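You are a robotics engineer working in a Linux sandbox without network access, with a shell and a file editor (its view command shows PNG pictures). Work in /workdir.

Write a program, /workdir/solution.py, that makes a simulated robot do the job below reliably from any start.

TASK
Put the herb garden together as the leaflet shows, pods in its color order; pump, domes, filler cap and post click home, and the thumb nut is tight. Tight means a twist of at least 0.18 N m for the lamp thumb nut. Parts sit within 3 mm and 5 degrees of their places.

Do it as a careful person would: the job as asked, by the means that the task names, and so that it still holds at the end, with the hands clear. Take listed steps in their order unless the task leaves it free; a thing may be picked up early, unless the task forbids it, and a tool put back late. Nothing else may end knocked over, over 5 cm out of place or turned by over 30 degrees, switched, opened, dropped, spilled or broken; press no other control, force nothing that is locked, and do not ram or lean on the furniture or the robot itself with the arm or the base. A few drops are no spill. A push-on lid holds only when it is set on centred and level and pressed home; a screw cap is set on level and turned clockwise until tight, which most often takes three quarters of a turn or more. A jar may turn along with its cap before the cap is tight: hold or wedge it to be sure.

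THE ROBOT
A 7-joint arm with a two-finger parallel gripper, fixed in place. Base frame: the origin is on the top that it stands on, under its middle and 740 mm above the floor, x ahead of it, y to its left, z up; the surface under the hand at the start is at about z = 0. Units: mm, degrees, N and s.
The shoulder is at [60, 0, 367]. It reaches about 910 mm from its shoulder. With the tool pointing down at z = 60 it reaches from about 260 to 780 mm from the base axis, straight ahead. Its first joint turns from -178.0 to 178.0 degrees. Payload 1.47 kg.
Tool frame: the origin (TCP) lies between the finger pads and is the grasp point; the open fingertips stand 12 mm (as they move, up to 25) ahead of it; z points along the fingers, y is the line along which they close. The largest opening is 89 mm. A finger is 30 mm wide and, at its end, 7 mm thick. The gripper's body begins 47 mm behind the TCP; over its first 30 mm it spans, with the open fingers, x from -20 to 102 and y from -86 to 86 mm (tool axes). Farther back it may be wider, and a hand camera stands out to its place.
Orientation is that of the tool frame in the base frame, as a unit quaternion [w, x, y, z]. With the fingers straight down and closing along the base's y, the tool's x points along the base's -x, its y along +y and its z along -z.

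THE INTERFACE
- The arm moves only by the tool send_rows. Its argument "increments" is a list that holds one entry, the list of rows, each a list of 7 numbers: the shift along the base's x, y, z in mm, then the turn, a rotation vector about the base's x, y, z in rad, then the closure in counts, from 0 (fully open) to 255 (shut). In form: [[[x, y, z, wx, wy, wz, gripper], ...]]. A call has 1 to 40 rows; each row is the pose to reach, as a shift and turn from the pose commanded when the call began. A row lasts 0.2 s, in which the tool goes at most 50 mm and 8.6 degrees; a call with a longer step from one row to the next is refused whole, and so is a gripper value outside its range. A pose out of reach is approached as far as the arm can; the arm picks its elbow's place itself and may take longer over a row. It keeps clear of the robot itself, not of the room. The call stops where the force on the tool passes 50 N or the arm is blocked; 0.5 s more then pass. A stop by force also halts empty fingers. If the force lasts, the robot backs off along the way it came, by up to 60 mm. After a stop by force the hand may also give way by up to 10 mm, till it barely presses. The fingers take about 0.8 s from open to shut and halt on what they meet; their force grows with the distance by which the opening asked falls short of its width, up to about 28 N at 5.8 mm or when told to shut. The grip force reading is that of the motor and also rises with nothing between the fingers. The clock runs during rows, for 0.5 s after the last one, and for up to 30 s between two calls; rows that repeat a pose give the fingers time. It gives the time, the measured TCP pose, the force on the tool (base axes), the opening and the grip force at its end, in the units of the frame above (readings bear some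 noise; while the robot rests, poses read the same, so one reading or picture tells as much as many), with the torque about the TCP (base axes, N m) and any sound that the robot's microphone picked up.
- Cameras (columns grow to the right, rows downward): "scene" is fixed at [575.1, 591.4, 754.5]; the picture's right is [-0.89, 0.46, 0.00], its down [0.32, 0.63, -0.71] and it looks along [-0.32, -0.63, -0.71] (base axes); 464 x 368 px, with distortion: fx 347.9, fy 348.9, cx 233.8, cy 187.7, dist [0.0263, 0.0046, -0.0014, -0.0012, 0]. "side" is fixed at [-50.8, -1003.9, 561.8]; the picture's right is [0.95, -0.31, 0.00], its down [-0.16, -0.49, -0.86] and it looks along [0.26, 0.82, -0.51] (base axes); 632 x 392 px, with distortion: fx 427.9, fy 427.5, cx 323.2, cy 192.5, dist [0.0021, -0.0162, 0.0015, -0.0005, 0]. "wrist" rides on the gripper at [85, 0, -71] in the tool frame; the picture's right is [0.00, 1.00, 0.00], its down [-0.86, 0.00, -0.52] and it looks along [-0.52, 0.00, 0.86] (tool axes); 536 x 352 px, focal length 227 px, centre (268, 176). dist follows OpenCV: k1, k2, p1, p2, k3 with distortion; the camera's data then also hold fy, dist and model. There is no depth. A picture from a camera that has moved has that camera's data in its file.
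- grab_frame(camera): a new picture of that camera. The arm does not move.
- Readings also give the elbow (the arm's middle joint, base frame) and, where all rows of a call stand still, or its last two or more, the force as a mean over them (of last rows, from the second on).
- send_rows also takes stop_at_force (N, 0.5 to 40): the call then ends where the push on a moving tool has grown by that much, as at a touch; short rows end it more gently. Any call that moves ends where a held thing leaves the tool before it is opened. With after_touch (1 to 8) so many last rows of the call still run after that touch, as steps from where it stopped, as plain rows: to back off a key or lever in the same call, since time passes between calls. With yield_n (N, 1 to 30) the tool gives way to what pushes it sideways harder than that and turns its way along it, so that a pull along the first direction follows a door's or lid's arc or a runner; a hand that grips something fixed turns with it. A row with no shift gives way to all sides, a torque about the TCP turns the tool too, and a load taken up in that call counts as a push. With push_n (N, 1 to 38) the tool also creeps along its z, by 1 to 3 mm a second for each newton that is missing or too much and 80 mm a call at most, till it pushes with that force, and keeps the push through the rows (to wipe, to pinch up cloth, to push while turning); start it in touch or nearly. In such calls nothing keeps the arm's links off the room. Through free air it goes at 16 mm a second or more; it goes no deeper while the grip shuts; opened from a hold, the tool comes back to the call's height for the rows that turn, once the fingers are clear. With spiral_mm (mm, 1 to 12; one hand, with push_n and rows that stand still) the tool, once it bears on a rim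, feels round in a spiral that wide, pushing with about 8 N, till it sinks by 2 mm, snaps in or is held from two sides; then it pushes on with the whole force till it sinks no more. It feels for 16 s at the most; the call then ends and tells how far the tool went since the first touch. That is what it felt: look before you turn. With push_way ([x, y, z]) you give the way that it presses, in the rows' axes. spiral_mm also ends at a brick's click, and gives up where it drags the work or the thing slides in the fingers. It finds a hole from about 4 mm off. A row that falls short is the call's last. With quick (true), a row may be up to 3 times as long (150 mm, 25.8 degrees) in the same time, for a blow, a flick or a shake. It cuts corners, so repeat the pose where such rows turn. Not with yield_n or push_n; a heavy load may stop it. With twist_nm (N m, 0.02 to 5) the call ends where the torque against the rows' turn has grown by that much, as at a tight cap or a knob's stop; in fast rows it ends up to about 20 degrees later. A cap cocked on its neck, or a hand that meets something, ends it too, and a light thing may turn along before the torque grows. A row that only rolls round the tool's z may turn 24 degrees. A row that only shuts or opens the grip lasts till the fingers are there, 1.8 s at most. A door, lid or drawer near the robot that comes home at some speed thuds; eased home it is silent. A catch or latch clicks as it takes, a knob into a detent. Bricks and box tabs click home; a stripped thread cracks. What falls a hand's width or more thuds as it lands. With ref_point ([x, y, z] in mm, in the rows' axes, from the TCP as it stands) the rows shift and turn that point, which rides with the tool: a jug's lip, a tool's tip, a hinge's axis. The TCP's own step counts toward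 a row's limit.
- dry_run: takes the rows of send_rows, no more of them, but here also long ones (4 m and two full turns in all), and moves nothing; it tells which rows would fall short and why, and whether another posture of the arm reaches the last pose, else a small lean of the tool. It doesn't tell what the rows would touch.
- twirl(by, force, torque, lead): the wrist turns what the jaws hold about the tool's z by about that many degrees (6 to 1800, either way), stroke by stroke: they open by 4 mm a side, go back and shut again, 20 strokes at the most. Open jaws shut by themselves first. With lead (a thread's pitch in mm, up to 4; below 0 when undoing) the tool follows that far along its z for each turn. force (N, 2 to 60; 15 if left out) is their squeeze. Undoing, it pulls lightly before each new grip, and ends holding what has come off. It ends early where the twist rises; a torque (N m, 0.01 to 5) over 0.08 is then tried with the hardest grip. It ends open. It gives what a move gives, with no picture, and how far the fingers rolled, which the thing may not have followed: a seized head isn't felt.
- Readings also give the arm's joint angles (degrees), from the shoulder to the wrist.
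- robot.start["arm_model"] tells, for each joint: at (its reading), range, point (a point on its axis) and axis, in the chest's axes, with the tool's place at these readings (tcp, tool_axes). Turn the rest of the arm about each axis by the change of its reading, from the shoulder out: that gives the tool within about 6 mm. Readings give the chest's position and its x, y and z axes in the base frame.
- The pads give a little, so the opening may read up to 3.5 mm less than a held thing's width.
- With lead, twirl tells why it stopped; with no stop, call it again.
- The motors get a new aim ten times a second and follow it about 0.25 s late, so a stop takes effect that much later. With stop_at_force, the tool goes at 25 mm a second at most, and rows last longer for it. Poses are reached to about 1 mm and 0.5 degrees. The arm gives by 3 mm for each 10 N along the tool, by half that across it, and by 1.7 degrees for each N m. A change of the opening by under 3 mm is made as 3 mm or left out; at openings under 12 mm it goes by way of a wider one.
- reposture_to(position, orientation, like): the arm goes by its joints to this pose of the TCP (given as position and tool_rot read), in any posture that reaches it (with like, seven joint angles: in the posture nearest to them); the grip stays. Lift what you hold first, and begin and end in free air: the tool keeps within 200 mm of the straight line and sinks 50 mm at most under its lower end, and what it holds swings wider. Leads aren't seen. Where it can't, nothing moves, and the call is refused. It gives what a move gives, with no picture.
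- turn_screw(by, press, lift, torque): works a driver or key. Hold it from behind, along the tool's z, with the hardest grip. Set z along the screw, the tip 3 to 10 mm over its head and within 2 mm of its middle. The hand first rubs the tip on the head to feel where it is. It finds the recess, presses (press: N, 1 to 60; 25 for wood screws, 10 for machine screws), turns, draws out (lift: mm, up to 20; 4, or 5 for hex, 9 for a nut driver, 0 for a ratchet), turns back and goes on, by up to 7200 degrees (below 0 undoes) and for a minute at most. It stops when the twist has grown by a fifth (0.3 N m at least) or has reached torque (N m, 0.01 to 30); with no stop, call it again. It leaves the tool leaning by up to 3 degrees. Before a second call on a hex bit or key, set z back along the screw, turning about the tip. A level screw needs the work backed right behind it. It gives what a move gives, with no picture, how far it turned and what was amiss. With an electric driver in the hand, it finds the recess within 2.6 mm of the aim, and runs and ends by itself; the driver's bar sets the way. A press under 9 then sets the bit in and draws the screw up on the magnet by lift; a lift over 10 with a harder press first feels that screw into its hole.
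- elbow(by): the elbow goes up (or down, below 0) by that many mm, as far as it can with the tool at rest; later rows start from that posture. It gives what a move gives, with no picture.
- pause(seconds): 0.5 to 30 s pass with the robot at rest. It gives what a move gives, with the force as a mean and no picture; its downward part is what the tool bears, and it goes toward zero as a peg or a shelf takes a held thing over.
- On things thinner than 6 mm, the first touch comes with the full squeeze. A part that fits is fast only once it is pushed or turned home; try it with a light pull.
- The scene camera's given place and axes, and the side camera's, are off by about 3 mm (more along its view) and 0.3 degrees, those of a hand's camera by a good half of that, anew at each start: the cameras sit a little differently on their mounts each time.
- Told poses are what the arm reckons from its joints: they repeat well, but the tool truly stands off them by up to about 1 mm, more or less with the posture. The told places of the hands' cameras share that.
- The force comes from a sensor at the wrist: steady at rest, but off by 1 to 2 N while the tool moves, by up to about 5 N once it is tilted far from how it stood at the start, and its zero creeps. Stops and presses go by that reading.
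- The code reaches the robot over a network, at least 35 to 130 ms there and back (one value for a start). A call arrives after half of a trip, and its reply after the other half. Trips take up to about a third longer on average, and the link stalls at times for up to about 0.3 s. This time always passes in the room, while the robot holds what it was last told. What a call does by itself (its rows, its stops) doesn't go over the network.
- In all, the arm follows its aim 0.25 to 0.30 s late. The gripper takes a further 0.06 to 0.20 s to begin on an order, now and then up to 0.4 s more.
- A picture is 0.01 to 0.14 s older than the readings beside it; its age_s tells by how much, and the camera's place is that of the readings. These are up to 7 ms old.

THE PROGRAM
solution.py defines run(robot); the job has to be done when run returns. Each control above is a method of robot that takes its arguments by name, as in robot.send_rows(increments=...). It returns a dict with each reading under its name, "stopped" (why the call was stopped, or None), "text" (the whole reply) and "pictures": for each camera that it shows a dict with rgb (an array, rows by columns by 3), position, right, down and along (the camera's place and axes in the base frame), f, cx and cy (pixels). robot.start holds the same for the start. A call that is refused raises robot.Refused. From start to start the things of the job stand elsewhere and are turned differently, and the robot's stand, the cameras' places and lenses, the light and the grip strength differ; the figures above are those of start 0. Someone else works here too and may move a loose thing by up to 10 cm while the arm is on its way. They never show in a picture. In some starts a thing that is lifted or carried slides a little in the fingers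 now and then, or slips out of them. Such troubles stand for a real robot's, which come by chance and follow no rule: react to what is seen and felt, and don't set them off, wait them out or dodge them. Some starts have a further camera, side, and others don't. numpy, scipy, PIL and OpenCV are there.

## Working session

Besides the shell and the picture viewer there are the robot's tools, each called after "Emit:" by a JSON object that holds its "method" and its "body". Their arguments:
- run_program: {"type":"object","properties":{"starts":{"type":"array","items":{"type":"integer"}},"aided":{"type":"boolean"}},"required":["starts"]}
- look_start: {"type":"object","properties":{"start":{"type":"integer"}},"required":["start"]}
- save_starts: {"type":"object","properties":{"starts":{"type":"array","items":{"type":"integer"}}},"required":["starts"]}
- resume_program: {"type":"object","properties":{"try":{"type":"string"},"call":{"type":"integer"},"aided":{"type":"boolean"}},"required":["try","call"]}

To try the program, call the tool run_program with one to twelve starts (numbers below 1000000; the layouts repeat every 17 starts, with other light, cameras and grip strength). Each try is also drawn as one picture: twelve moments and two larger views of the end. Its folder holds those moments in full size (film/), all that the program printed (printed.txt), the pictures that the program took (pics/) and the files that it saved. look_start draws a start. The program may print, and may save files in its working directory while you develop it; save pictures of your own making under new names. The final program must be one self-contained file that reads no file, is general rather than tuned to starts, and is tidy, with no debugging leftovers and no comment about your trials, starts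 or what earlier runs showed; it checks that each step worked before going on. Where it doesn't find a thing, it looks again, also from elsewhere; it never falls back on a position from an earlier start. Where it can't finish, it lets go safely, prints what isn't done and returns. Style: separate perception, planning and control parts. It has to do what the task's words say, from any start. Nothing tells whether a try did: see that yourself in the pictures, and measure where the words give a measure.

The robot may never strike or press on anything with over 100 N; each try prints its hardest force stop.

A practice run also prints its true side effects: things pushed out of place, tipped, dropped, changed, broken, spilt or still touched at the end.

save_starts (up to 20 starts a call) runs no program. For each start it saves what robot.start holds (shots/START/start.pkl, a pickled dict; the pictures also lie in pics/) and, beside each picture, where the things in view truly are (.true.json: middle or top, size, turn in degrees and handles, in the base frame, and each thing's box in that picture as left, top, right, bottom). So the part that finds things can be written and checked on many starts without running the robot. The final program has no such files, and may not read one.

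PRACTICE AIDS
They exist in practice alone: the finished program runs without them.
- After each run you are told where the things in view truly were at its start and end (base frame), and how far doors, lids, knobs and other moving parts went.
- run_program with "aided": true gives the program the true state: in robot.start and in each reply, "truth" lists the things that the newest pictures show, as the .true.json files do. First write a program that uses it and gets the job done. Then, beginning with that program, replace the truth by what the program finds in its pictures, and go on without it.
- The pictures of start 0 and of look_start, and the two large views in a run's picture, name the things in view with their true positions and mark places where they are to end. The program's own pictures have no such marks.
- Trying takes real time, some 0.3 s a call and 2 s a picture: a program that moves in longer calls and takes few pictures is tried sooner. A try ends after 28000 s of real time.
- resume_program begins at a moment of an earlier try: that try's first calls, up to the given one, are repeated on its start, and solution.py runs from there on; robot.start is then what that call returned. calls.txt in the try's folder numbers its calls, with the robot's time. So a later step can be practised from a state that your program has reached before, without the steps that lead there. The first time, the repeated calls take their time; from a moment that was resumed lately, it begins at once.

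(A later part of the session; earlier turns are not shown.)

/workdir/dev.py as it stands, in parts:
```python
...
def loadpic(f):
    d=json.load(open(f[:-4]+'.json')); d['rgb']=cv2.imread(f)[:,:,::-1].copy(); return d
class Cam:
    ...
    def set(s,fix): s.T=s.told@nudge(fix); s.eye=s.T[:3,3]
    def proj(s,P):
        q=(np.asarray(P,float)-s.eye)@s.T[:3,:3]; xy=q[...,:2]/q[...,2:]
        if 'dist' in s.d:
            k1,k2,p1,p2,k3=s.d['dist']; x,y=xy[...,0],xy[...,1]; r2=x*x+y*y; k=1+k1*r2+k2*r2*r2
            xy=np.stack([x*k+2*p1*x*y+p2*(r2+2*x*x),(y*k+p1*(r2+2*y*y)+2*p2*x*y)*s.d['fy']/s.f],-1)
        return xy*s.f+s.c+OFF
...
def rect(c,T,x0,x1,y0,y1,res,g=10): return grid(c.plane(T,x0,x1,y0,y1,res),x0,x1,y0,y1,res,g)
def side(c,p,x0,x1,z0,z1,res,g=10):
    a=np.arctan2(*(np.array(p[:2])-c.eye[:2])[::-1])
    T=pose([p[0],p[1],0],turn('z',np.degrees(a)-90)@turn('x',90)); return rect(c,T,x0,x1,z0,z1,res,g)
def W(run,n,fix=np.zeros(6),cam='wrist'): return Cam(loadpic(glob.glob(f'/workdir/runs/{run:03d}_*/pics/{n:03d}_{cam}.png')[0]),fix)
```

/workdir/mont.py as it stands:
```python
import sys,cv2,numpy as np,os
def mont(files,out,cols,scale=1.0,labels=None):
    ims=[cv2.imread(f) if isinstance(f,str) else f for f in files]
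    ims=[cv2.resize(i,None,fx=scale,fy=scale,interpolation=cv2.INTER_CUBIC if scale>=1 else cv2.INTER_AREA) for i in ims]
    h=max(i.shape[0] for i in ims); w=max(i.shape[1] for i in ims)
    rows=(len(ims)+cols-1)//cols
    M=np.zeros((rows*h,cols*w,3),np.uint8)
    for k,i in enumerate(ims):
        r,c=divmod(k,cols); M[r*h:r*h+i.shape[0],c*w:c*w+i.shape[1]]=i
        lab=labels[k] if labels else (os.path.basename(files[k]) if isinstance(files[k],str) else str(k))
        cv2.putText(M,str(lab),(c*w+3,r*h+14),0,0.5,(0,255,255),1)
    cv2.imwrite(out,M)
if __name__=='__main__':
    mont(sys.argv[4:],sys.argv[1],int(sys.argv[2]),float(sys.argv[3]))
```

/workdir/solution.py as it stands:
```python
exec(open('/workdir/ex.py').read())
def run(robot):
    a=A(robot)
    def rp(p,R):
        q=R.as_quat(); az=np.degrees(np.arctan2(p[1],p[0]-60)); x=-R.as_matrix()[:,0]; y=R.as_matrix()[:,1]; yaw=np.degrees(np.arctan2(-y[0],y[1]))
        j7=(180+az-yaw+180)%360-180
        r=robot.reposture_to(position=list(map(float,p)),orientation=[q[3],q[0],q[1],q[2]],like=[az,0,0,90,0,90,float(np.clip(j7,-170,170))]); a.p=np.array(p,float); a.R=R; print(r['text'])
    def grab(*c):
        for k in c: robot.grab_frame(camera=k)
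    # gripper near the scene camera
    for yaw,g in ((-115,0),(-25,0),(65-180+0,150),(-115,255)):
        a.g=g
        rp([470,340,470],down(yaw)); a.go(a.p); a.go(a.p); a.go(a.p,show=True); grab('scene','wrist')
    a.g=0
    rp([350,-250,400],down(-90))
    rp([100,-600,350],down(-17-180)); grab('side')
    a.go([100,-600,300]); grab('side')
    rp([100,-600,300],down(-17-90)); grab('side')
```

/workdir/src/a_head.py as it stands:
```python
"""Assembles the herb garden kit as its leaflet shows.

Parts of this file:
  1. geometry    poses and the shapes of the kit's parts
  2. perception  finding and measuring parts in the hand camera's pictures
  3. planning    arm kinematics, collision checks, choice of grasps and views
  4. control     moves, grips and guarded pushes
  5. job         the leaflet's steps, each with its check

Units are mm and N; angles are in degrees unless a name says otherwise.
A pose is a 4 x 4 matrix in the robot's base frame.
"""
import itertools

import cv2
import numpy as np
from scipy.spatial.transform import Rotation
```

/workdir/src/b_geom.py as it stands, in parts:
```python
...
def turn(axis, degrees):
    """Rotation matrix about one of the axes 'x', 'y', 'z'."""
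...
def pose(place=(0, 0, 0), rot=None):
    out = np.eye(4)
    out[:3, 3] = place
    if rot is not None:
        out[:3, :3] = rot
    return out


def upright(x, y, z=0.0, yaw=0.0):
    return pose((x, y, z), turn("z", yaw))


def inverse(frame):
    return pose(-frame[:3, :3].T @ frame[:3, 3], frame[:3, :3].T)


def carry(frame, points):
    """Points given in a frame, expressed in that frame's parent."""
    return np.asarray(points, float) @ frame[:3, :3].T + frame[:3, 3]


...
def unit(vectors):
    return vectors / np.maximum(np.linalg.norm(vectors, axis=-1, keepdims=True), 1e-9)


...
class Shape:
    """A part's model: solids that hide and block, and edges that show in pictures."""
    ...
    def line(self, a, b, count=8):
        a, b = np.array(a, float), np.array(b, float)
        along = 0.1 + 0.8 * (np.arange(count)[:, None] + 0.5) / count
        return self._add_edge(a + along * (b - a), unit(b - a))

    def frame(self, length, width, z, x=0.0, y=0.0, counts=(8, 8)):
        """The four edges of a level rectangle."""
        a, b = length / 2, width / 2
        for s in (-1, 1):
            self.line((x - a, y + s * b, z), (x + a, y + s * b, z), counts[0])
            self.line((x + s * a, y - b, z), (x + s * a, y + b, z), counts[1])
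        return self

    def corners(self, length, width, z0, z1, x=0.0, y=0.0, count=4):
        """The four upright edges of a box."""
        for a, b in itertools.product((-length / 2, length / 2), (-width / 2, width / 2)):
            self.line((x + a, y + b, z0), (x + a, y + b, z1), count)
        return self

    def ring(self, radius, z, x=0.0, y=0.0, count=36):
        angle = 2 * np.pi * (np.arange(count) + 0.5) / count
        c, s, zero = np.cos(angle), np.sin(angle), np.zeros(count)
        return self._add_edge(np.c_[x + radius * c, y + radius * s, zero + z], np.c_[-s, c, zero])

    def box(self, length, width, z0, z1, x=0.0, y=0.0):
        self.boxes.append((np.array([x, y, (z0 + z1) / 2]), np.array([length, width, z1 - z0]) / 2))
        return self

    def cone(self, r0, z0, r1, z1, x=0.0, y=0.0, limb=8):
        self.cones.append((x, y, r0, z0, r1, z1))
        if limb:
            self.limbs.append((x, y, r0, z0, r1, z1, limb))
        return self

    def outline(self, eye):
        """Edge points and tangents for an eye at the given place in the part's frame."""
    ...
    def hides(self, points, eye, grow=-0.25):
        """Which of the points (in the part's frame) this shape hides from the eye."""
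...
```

View /workdir/v/a.png

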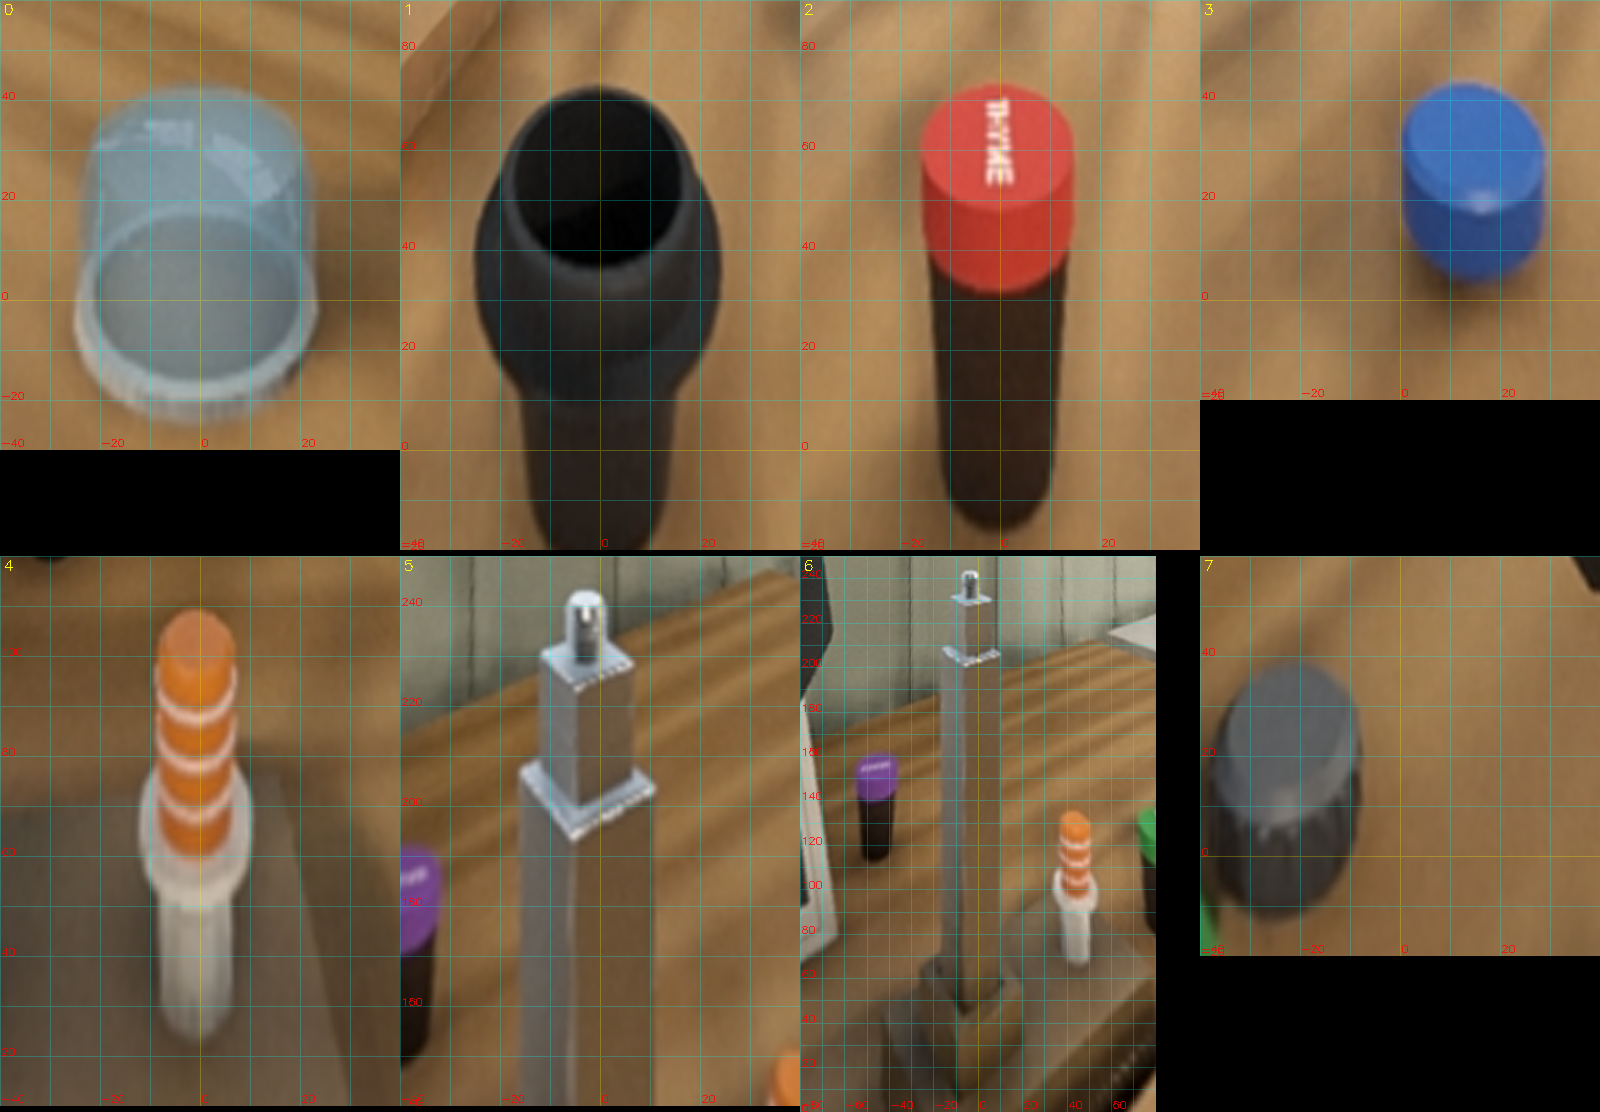

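```bash
cd /workdir; ls runs/004_start0/pics/*.png | tr '\n' ' '; python3 - <<'E'
exec(open('/workdir/dev.py').read())
sc=sorted(glob.glob('runs/004_start0/pics/*scene.png'))[1:]; sd=sorted(glob.glob('runs/004_start0/pics/*side.png'))[1:]
def tool(p,yaw): return pose(p,turn('z',yaw)@turn('y',180))
def yz(T): return T@pose(rot=np.array([[0,0,-1],[1,0,0],[0,-1,0]]))   # image x = tool y, up = -tool z
def xz(T): return T@pose(rot=np.array([[1,0,0],[0,0,1],[0,-1,0]]))
c=[Cam(loadpic(f)) for f in sc+sd]
P=[470.7,340,470.1]
ims=[rect(c[0],yz(tool(P,-115)),-130,130,-40,330,0.55,20),rect(c[1],xz(tool(P,-25)),-130,130,-40,330,0.55,20),rect(c[2],yz(tool(P,-115)),-130,130,-40,330,0.55,20),rect(c[3],yz(tool(P,-115)),-130,130,-40,330,0.55,20),
rect(c[4],xz(tool([99.4,-600.2,350],-197)),-130,130,-40,330,0.55,20),rect(c[5],xz(tool([99.4,-600.2,300],-197)),-130,130,-40,330,0.55,20),rect(c[6],yz(tool([99.8,-600.6,300],-107)),-130,130,-40,330,0.55,20)]
mont(ims,'v/a.png',4)
E
```

```text
runs/004_start0/pics/000_scene.png runs/004_start0/pics/000_side.png runs/004_start0/pics/000_wrist.png runs/004_start0/pics/006_scene.png runs/004_start0/pics/007_wrist.png runs/004_start0/pics/013_scene.png runs/004_start0/pics/014_wrist.png runs/004_start0/pics/020_scene.png runs/004_start0/pics/021_wrist.png runs/004_start0/pics/026_scene.png runs/004_start0/pics/027_wrist.png runs/004_start0/pics/031_side.png runs/004_start0/pics/033_side.png runs/004_start0/pics/035_side.png 
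```

View /workdir/v/a.png

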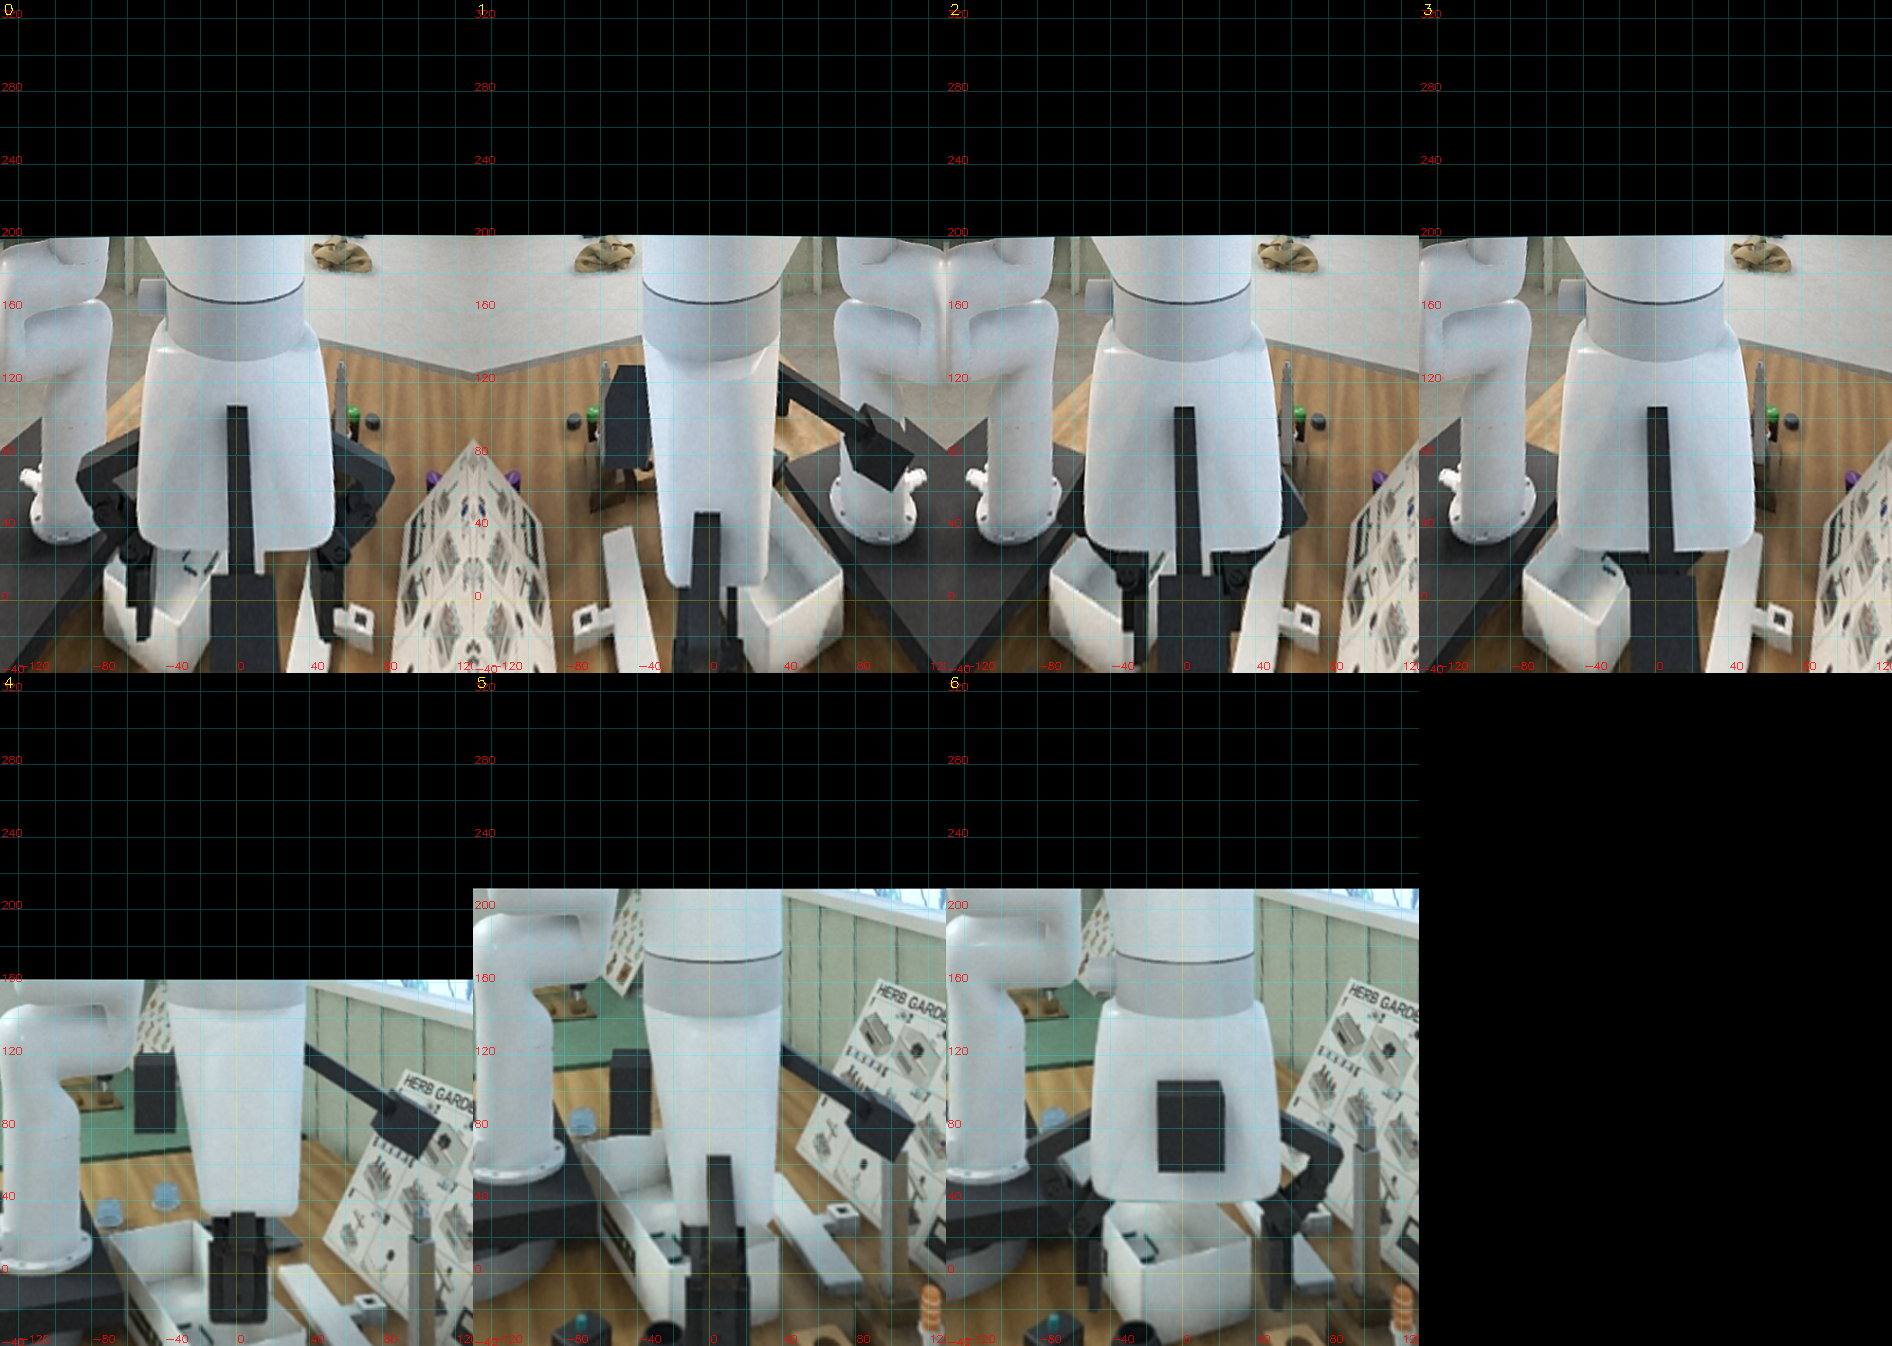

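```bash
cd /workdir
cat > meas.py <<'E'
exec(open('/workdir/dev.py').read())
def fingers(width):
    s=Shape(); tip=12+ 55*np.cos(np.arcsin((width/2-9)/55))-42
    for k in (-1,1):
        s.box(32,11,tip-45,tip,y=k*(width/2+5)); s.box(32,44,-80,tip-38,y=k*(width/2+20))
    return s
MOUNT=pose([85,0,-71],np.array([[0,1,0],[-.8562,0,-.5167],[-.5167,0,.8562]]).T)
def search(c,uv,n,L):
    s=np.arange(-L-1,L+1.01,0.5); t=np.c_[-n[:,1],n[:,0]]; prof=0
    for o in (-1,0,1):
        q=(uv[:,None]+s[None,:,None]*n[:,None]+o*t[:,None]).astype(np.float32)
        prof=prof+cv2.remap(c.lab,q[...,0],q[...,1],cv2.INTER_CUBIC)/3
    g=np.linalg.norm(prof[:,2:]-prof[:,:-2],axis=2); s=s[1:-1]
    pk=(g[:,1:-1]>=g[:,2:])&(g[:,1:-1]>g[:,:-2])
    sc=np.where(pk,np.minimum(g[:,1:-1],8)*np.exp(-0.5*(s[1:-1]/(0.7*L))**2),0)
    k=sc.argmax(1)+1; i=np.arange(len(k)); a,b,d=g[i,k-1],g[i,k],g[i,k+1]
    off=s[k]+0.5*np.clip(0.5*(a-d)/np.minimum(a-2*b+d,-1e-6),-.5,.5)
    return off,np.where(sc.max(1)>0,np.clip((b-1)/5,0,1),0)
def measure(items,P,free,sig=None,Ls=(5,4,3,2,2,1.5),draw=None,quiet=False):
    """items: (cam, fn(P)->(shape,pose), width)"""
    P=dict(P); P0=dict(P); sig=sig or {}
    def geo(P):
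        out=[]
        for c,fn,w in items:
            c.set(np.array([P.get('c%d'%i,0) for i in range(6)])); sh,T=fn(P); eye=carry(inverse(T),c.eye); p,t=sh.outline(eye)
            out.append((c.proj(carry(T,p)),c.proj(carry(T,p+0.5*t)),sh,T,p,eye))
        return out
    for L in Ls:
        obs=[]
        for (c,fn,w),(uv,uv2,sh,T,p,eye) in zip(items,geo(P)):
            t=unit(uv2-uv); n=np.c_[-t[:,1],t[:,0]]; h=c.rgb.shape
            vis=~sh.hides(p,eye)&(uv[:,0]>L+2)&(uv[:,0]<h[1]-L-3)&(uv[:,1]>L+2)&(uv[:,1]<336-L)&(np.linalg.norm(uv2-uv,axis=1)>0.08)
            tool=c.told@inverse(MOUNT); vis&=~fingers(w).hides(carry(inverse(tool)@T,p),MOUNT[:3,3],1.5)
            off,wt=search(c,np.nan_to_num(uv),n,L); obs.append((uv+off[:,None]*n,n,wt*vis,vis))
        res=lambda P:np.concatenate([((g[0]-o[0])*o[1]).sum(1) for g,o in zip(geo(P),obs)])
        w0=np.concatenate([o[2] for o in obs])
        r=res(P); J=np.array([(res({**P,k:P[k]+0.02})-r)/0.02 for k in free]).T; dx=np.zeros(len(free))
        S=np.array([0.3/sig.get(k,5) for k in free]); d0=np.array([P[k]-P0[k] for k in free])
        for it in range(6):
            e=r+J@dx; w=w0/(1+(e/(0.25*L))**2)**2
            H=J.T@(J*w[:,None])+np.diag(S**2); dx=-np.linalg.solve(H,J.T@(w*r)+S**2*d0)
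        for k,d in zip(free,dx): P[k]+=d
    sd=0.3*np.sqrt(np.diag(np.linalg.inv(H)))
    if not quiet: print('rms %.2f n %d'%(np.sqrt((w*e*e).sum()/w.sum()),w.sum()),' '.join('%s=%.2f(%.2f)'%(k,P[k],s) for k,s in zip(free,sd)))
    if draw:
        ims=[]
        for (c,fn,w),g,o in zip(items,geo(P),obs):
            uv=g[0][o[3]]
            if not len(uv): continue
            x0,y0=np.maximum(uv.min(0)-8,0).astype(int); x1,y1=(uv.max(0)+8).astype(int); im=c.rgb[y0:y1,x0:x1,::-1]; k=draw[1]/max(im.shape[:2])
            im=cv2.resize(im,None,fx=k,fy=k,interpolation=cv2.INTER_CUBIC)
            for p in uv: cv2.circle(im,tuple(np.round(((p-(x0,y0)+.5)*k-.5)*16).astype(int)),20,(0,0,255),-1,cv2.LINE_AA,4)
            ims.append(im)
        draw[0].extend(ims)
    return P
E
cat > m1.py <<'E'
exec(open('/workdir/meas.py').read())
def tank(P):
    s=Shape(); L,Wd,H=P['tL'],P['tW'],P['tH']
    for k in (-1,1): s.box(L,3,0,H,y=k*(Wd/2-1.5)).box(3,Wd,0,H,x=k*(L/2-1.5))
    s.frame(L,Wd,H,counts=(20,10)); s.box(P['sW'],P['sW'],0,P['sH'],y=P['sY']); s.frame(P['sh'],P['sh'],P['sH'],y=P['sY'],counts=(5,5))
    a=P['sW']/2
    for k in (-1,1): s.line((k*a,P['sY']-a,P['sH']),(k*a,P['sY']+a,P['sH']),5)
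    s.line((-a,P['sY']+a,P['sH']),(a,P['sY']+a,P['sH']),5)
    return s,upright(P['tx'],P['ty'],0,P['ta'])
def deck(P):
    s=Shape(); z=P['dz']; s.box(P['dL'],P['dW'],z-3,z).frame(P['dL'],P['dW'],z,counts=(20,10))
    for k in (-1.5,-.5,.5,1.5): s.ring(P['hr'],z,k*P['hp'],P['hy'],20)
    s.ring(P['gr'],z,P['gx'],P['gy'],12).ring(P['fr'],z,P['fx'],P['fy'],16)
    s.box(P['kL'],P['kW'],z,P['kH'],y=P['ky']).frame(P['kL'],P['kW'],P['kH'],y=P['ky'],counts=(8,2))
    return s,upright(P['dx'],P['dy'],0,P['da'])
def lamp(P):
    s=Shape(); s.box(P['lL'],P['lW'],0,P['lH'],y=P['ly']).frame(P['lL'],P['lW'],P['lH'],y=P['ly'],counts=(20,6))
    s.box(P['mW'],P['mW'],0,P['mH']).frame(P['mW'],P['mW'],P['mH'],counts=(6,6)).frame(P['mh'],P['mh'],P['mH'],counts=(4,4))
    for k in (-1,1): s.line((k*P['nW']/2,-17,P['nH']),(k*P['nW']/2,-34,P['nH']),4)
    return s,upright(P['lx'],P['lyy'],0,P['la'])
P=dict(tL=310,tW=130,tH=88,sW=32,sH=88,sY=81,sh=20,tx=250-16*.9945,ty=-92-16*.1045,ta=-84,
 dz=11,dL=310,dW=130,hr=19,hp=72,hy=22,gr=7,gx=-108,gy=-35,fr=11,fx=108,fy=-35,kL=60,kW=10,kH=35,ky=-36,dx=315,dy=165,da=0,
 lL=260,lW=48,lH=14,ly=-60,mW=32,mH=24,mh=14.6,nW=24,nH=14,lx=438+33.5*.996,lyy=-95-33.5*.087,la=-94.6,**{'c%d'%i:0 for i in range(6)})
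items=[(W(3,n),tank,88.8) for n in (3,6,8,11)]+[(W(3,n),deck,88.8) for n in (20,22,25,3)]+[(W(3,n),lamp,88.8) for n in (13,16,8,3)]+[(W(2,n),lamp,88.8) for n in (12,15,3)]
sig={'c0':2,'c1':2,'c2':2,'c3':.2,'c4':.2,'c5':.2}
P=measure(items,P,['tx','ty','ta','dx','dy','da','lx','lyy','la']+list(sig),sig)
ims=[]
P=measure(items,P,[k for k in P if k not in('tH','dL')],sig,draw=(ims,470))
mont(ims[:12],'v/a.png',4)
E
python3 m1.py
```

```text
rms 0.21 n 662 tx=233.64(0.05) ty=-92.87(0.06) ta=-84.01(0.03) dx=314.26(0.05) dy=166.16(0.05) da=0.17(0.02) lx=472.16(0.05) lyy=-97.05(0.05) la=-94.41(0.03) c0=0.68(0.07) c1=0.27(0.07) c2=-0.18(0.05) c3=-0.19(0.01) c4=-0.15(0.01) c5=0.04(0.01)
rms 0.16 n 958 tL=309.80(0.18) tW=130.18(0.08) sW=32.42(0.10) sH=86.35(0.24) sY=80.98(0.09) sh=20.16(0.08) tx=233.70(0.06) ty=-93.31(0.06) ta=-84.04(0.03) dz=12.73(0.09) dW=130.52(0.09) hr=18.68(0.03) hp=72.05(0.05) hy=21.98(0.06) gr=6.77(0.08) gx=-108.13(0.13) gy=-34.92(0.12) fr=11.11(0.06) fx=108.24(0.12) fy=-35.08(0.10) kL=59.75(0.28) kW=11.36(0.10) kH=34.20(0.17) ky=-35.07(0.08) dx=314.18(0.05) dy=165.42(0.06) da=0.07(0.02) lL=259.89(0.18) lW=47.96(0.06) lH=15.77(0.16) ly=-58.94(0.07) mW=32.47(0.07) mH=24.30(0.15) mh=14.15(0.08) nW=24.15(0.13) nH=15.99(0.24) lx=470.73(0.07) lyy=-97.21(0.05) la=-94.49(0.03) c0=0.55(0.07) c1=1.28(0.09) c2=-1.69(0.08) c3=-0.01(0.01) c4=-0.17(0.01) c5=0.10(0.01)
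```

View /workdir/v/a.png

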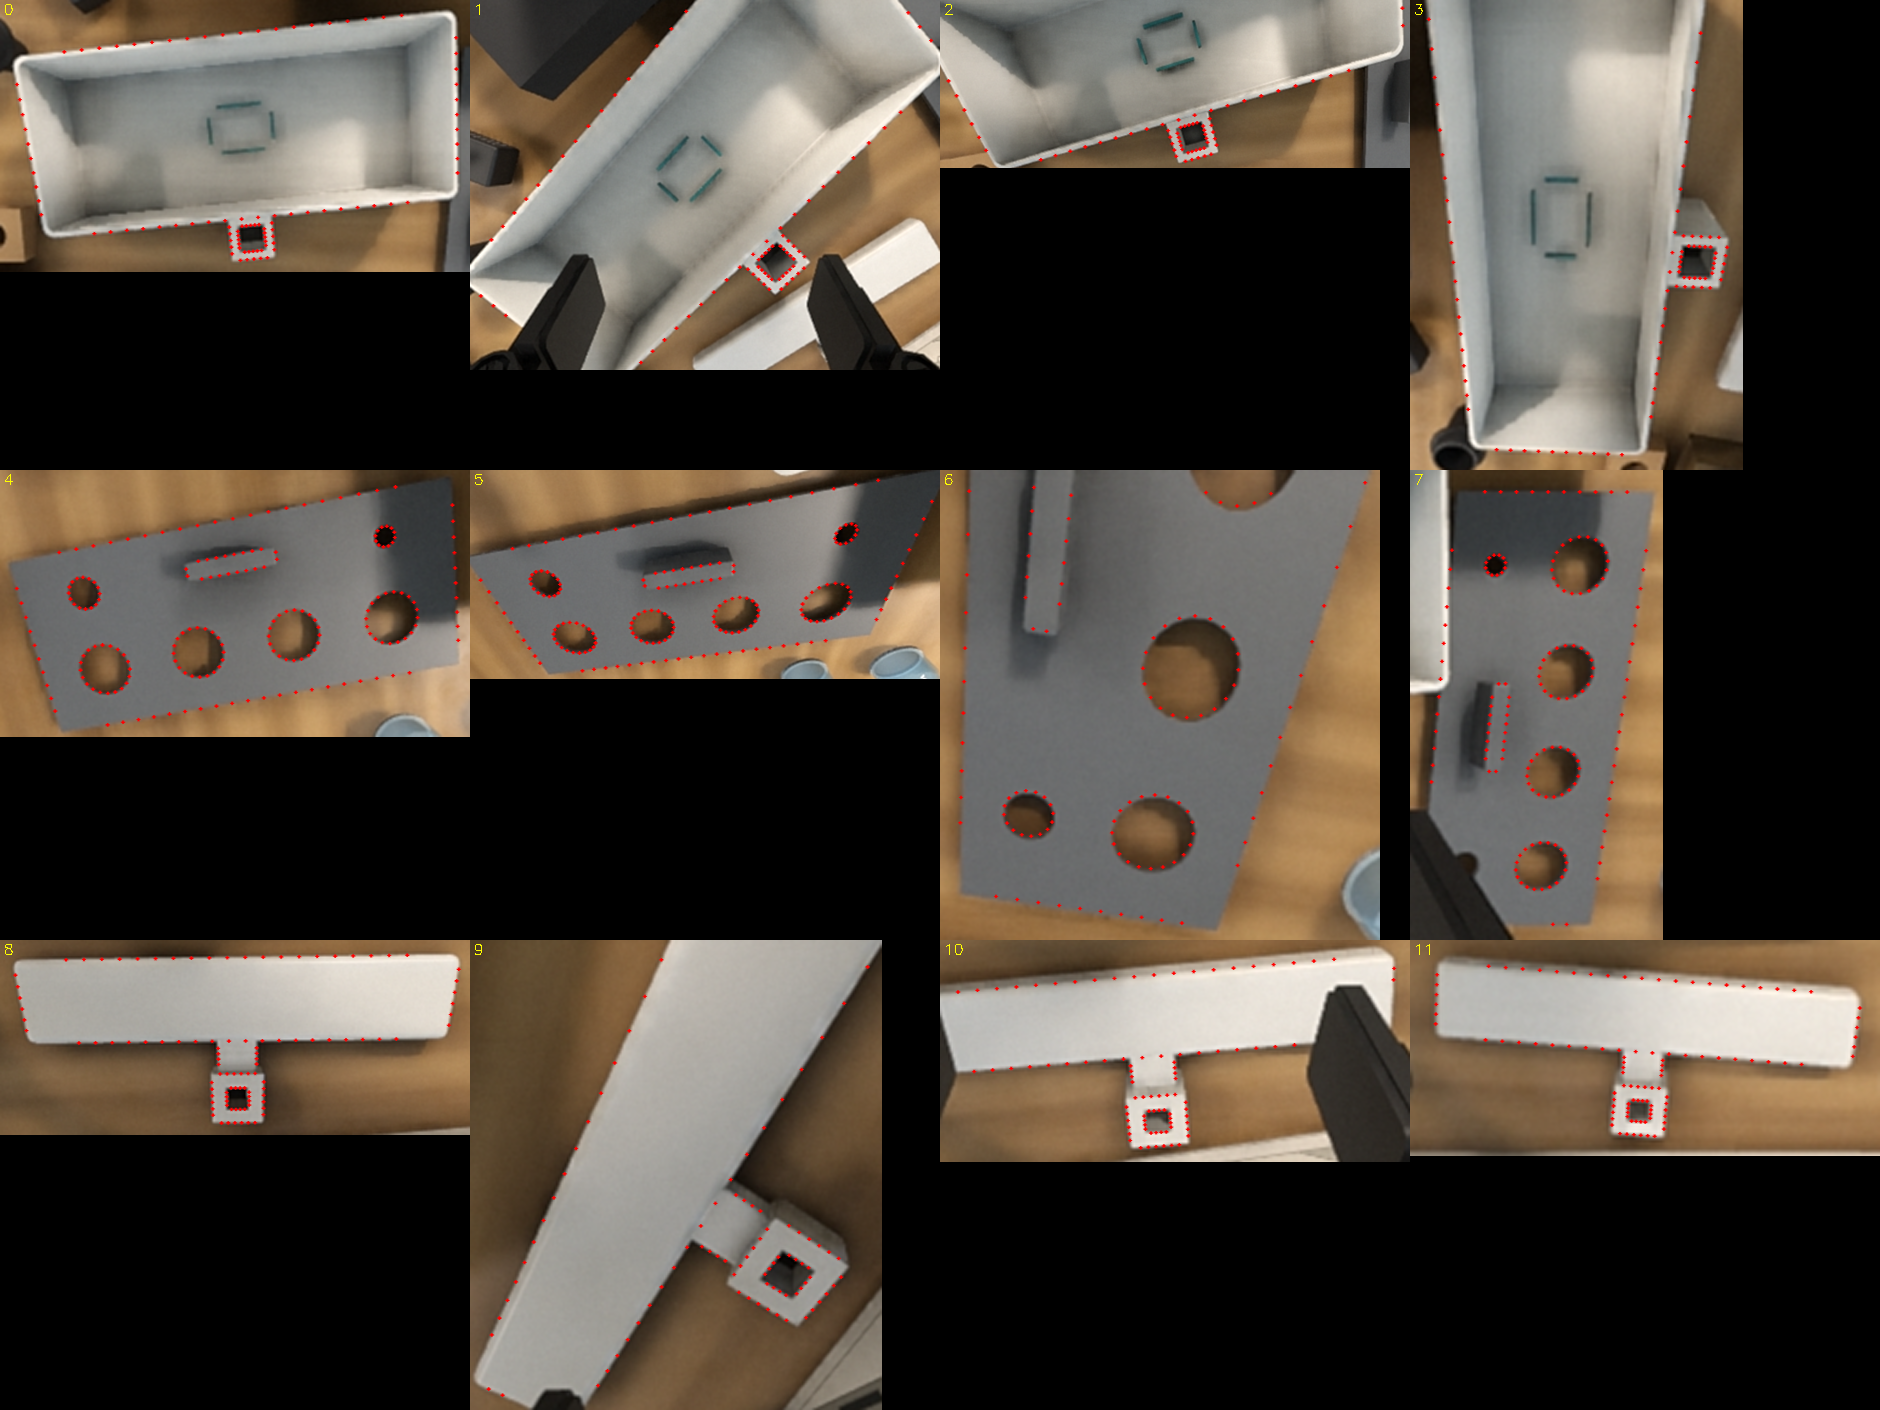

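```bash
cd /workdir; cat > m2.py <<'E'
exec(open('/workdir/meas.py').read())
C=dict(c0=0.55,c1=1.28,c2=-1.69,c3=-0.01,c4=-0.17,c5=0.10)
ims=[]
def run(fn,P,views,fixed=(),Ls=(6,5,4,3,2,2,1.5),n=3):
    P={**P,**C}; it=[(W(3,k),fn,88.8) for k in views]; print(fn.__name__,end=' ')
    P=measure(it,P,['x','y'],quiet=True,Ls=(8,6,4,3))
    o=[]; P=measure(it,P,[k for k in P if k not in C and k not in fixed],draw=(o,310),Ls=Ls,sig={k:2 for k in P}); ims.extend(o[:n]); return P
def pod(P):
    s=Shape().cone(P['r0'],0,P['r1'],P['z1']).cone(P['r'],P['z1'],P['r'],P['H'],limb=4).ring(P['r0'],0).ring(P['r'],P['z1']).ring(P['r'],P['H'])
    return s,upright(P['x'],P['y'])
run(pod,dict(x=137,y=-605,r0=10,r1=13,z1=50,r=15,H=64),(60,58,55))
run(pod,dict(x=396,y=-467,r0=10,r1=13,z1=50,r=15,H=64),(51,47,55,53),n=1)
def basket(P):
    s=Shape().cone(P['r0'],0,P['r1'],P['z1']).cone(P['R'],P['z1'],P['R'],P['z2'],limb=0).cone(P['r2'],P['z2'],P['r3'],P['H'],limb=3)
    s.ring(P['r0'],0).ring(P['R'],P['z1']).ring(P['R'],P['z2']).ring(P['r3'],P['H']).ring(P['ri'],P['H'])
    return s,upright(P['x'],P['y'])
run(basket,dict(x=222,y=-417,r0=13,r1=17,z1=40,z2=43,R=24.5,r2=20.5,r3=19.5,ri=17,H=57),(62,65,43,39,41,3))
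def dome(P):
    s=Shape().cone(P['R'],0,P['R'],P['z0'],limb=0).cone(P['r1'],P['z0'],P['r2'],P['z2']).cone(P['r2'],P['z2'],P['r3'],P['H'],limb=2).ring(P['R'],0).ring(P['r2'],P['z2']).ring(P['r3'],P['H'])
    return s,upright(P['x'],P['y'])
run(dome,dict(x=435,y=313,R=23.5,z0=3,r1=23,r2=22,z2=30,r3=16,H=38),(31,29,27,25,22),fixed=['z0'])
def cap(P):
    s=Shape().cone(P['r0'],0,P['r0'],P['z1'],limb=3).cone(P['R'],P['z1'],P['R'],P['z2'],limb=4).ring(P['R'],P['z1']).ring(P['R'],P['z2']).ring(P['r3'],P['H'])
    return s,upright(P['x'],P['y'])
def tri(obs):
    A=0;b=0
    for n,uv in obs:
        c=W(3,n,np.array(list(C.values()))); d=unit(c.T[:3,:3]@np.r_[(np.array(uv)-c.c)/c.f,1]); M=np.eye(3)-np.outer(d,d); A=A+M;b=b+M@c.eye
    return np.linalg.solve(A,b)
p=tri([(55,(189/1.2,191/1.2)),(58,((937-643)/1.2,219/1.2)),(60,((1763-1286)/1.2,201/1.2))]); print(p)
run(cap,dict(x=p[0],y=p[1],r0=11,z1=9,R=16,z2=21,r3=14,H=23),(58,60,55,53,51,62),fixed=['r0'])
p=tri([(53,((1607-1286)/1.2,(1083-844)/1.2)),(51,((949-643)/1.2,(1081-844)/1.2)),(58,((1163-643)/1.2,251/1.2))]); print(p)
def nut(P):
    s=Shape().cone(P['R'],0,P['R'],P['z2'],limb=4).ring(P['R'],0).ring(P['R'],P['z2']).ring(P['r3'],P['H'])
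    return s,upright(P['x'],P['y'])
run(nut,dict(x=p[0],y=p[1],R=15,z2=16,r3=13,H=18),(58,51,53,39))
def gauge(P):
    s=Shape().cone(P['r0'],P['zb'],P['r0'],P['z1']).cone(P['R'],P['z1'],P['R'],P['z2'],limb=0).cone(P['r'],P['z2'],P['r'],P['H']).ring(P['R'],P['z1']).ring(P['R'],P['z2']).ring(P['r'],P['H']).ring(P['r0'],P['zb'])
    return s,upright(P['x'],P['y'])
run(gauge,dict(x=397,y=-383,r0=6.5,zb=36,z1=64,z2=67,R=11,r=8,H=106),(47,51,41,43,39))
def pump(P):
    s=Shape().box(P['L'],P['W'],0,P['H']).frame(P['L'],P['W'],P['H']).frame(P['L'],P['W'],0).corners(P['L'],P['W'],0,P['H']).cone(P['r'],P['H'],P['r'],P['T'],x=P['nx'],limb=2).ring(P['r'],P['T'],x=P['nx'],count=12)
    return s,upright(P['x'],P['y'],0,P['a'])
run(pump,dict(x=101,y=-229,a=-152,L=52,W=36,H=30,r=4.5,T=40,nx=0),(68,6,3,11))
def post(P):
    s=Shape().box(P['w'],P['w'],50,P['z1']).corners(P['w'],P['w'],60,P['z1'],count=14).frame(P['w'],P['w'],P['z1'],counts=(4,4))
    s.box(P['t'],P['t'],P['z1'],P['z2']).corners(P['t'],P['t'],P['z1'],P['z2']).frame(P['t'],P['t'],P['z2'],counts=(4,4)).cone(P['r'],P['z2'],P['r'],P['H'],limb=3).ring(P['r'],P['H'],count=10)
    return s,upright(P['x'],P['y'],0,P['a'])
p=tri([(39,(331/1.2,(626-422)/1.2)),(41,((974-643)/1.2,(697-422)/1.2)),(43,((1625-1286)/1.2,(765-422)/1.2))]); print(p)
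run(post,dict(x=p[0],y=p[1],a=-94,w=19,t=13,z1=205,z2=229,H=241,r=4),(41,43,39,47,3))
mont(ims,'v/a.png',6)
E
python3 m2.py
```

```text
pod rms 0.20 n 98 x=137.63(0.03) y=-605.03(0.06) r0=10.50(0.07) r1=14.70(0.09) z1=49.83(0.07) r=15.13(0.03) H=64.21(0.05)
pod rms 0.20 n 148 x=396.14(0.04) y=-466.22(0.02) r0=10.54(0.06) r1=14.59(0.09) z1=50.25(0.13) r=15.17(0.02) H=64.79(0.07)
basket rms 0.21 n 272 x=222.29(0.03) y=-417.01(0.04) r0=13.43(0.06) r1=18.27(0.23) z1=40.48(0.80) z2=47.39(1.56) R=22.82(0.40) r2=25.96(1.27) r3=16.72(0.03) ri=16.71(0.03) H=58.91(0.06)
dome rms 0.22 n 149 x=434.52(0.05) y=313.52(0.05) R=23.73(0.07) r1=23.64(0.10) r2=23.31(0.05) z2=25.89(0.24) r3=21.44(0.05) H=32.98(0.09)
[ 251.48193895 -582.52638313   15.12171372]
cap rms 0.19 n 256 x=252.44(0.02) y=-582.89(0.03) z1=8.93(0.09) R=16.00(0.02) z2=22.10(0.05) r3=14.01(0.03) H=24.05(0.05)
[ 427.59452606 -529.4492429    10.56267853]
nut rms 0.21 n 149 x=428.00(0.06) y=-529.56(0.04) R=15.06(0.04) z2=18.99(0.09) r3=15.10(0.04) H=19.02(0.09)
gauge rms 0.22 n 223 x=397.14(0.03) y=-383.04(0.02) r0=7.13(0.03) zb=39.19(0.14) z1=68.98(0.12) z2=68.98(0.12) R=11.23(0.03) r=7.60(0.03) H=104.15(0.11)
pump rms 0.16 n 154 x=100.01(0.07) y=-229.34(0.07) a=-151.40(0.18) L=49.64(0.13) W=34.63(0.10) H=29.08(0.15) r=4.19(0.06) T=40.02(0.23) nx=-0.14(0.17)
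[ 398.90113396 -316.46748016  245.16517517]
post rms 0.22 n 96 x=401.51(0.06) y=-317.82(0.05) a=-94.47(0.27) w=19.09(0.07) t=13.74(0.09) z1=209.47(0.12) z2=233.43(0.09) H=241.99(0.15) r=4.27(0.07)
```

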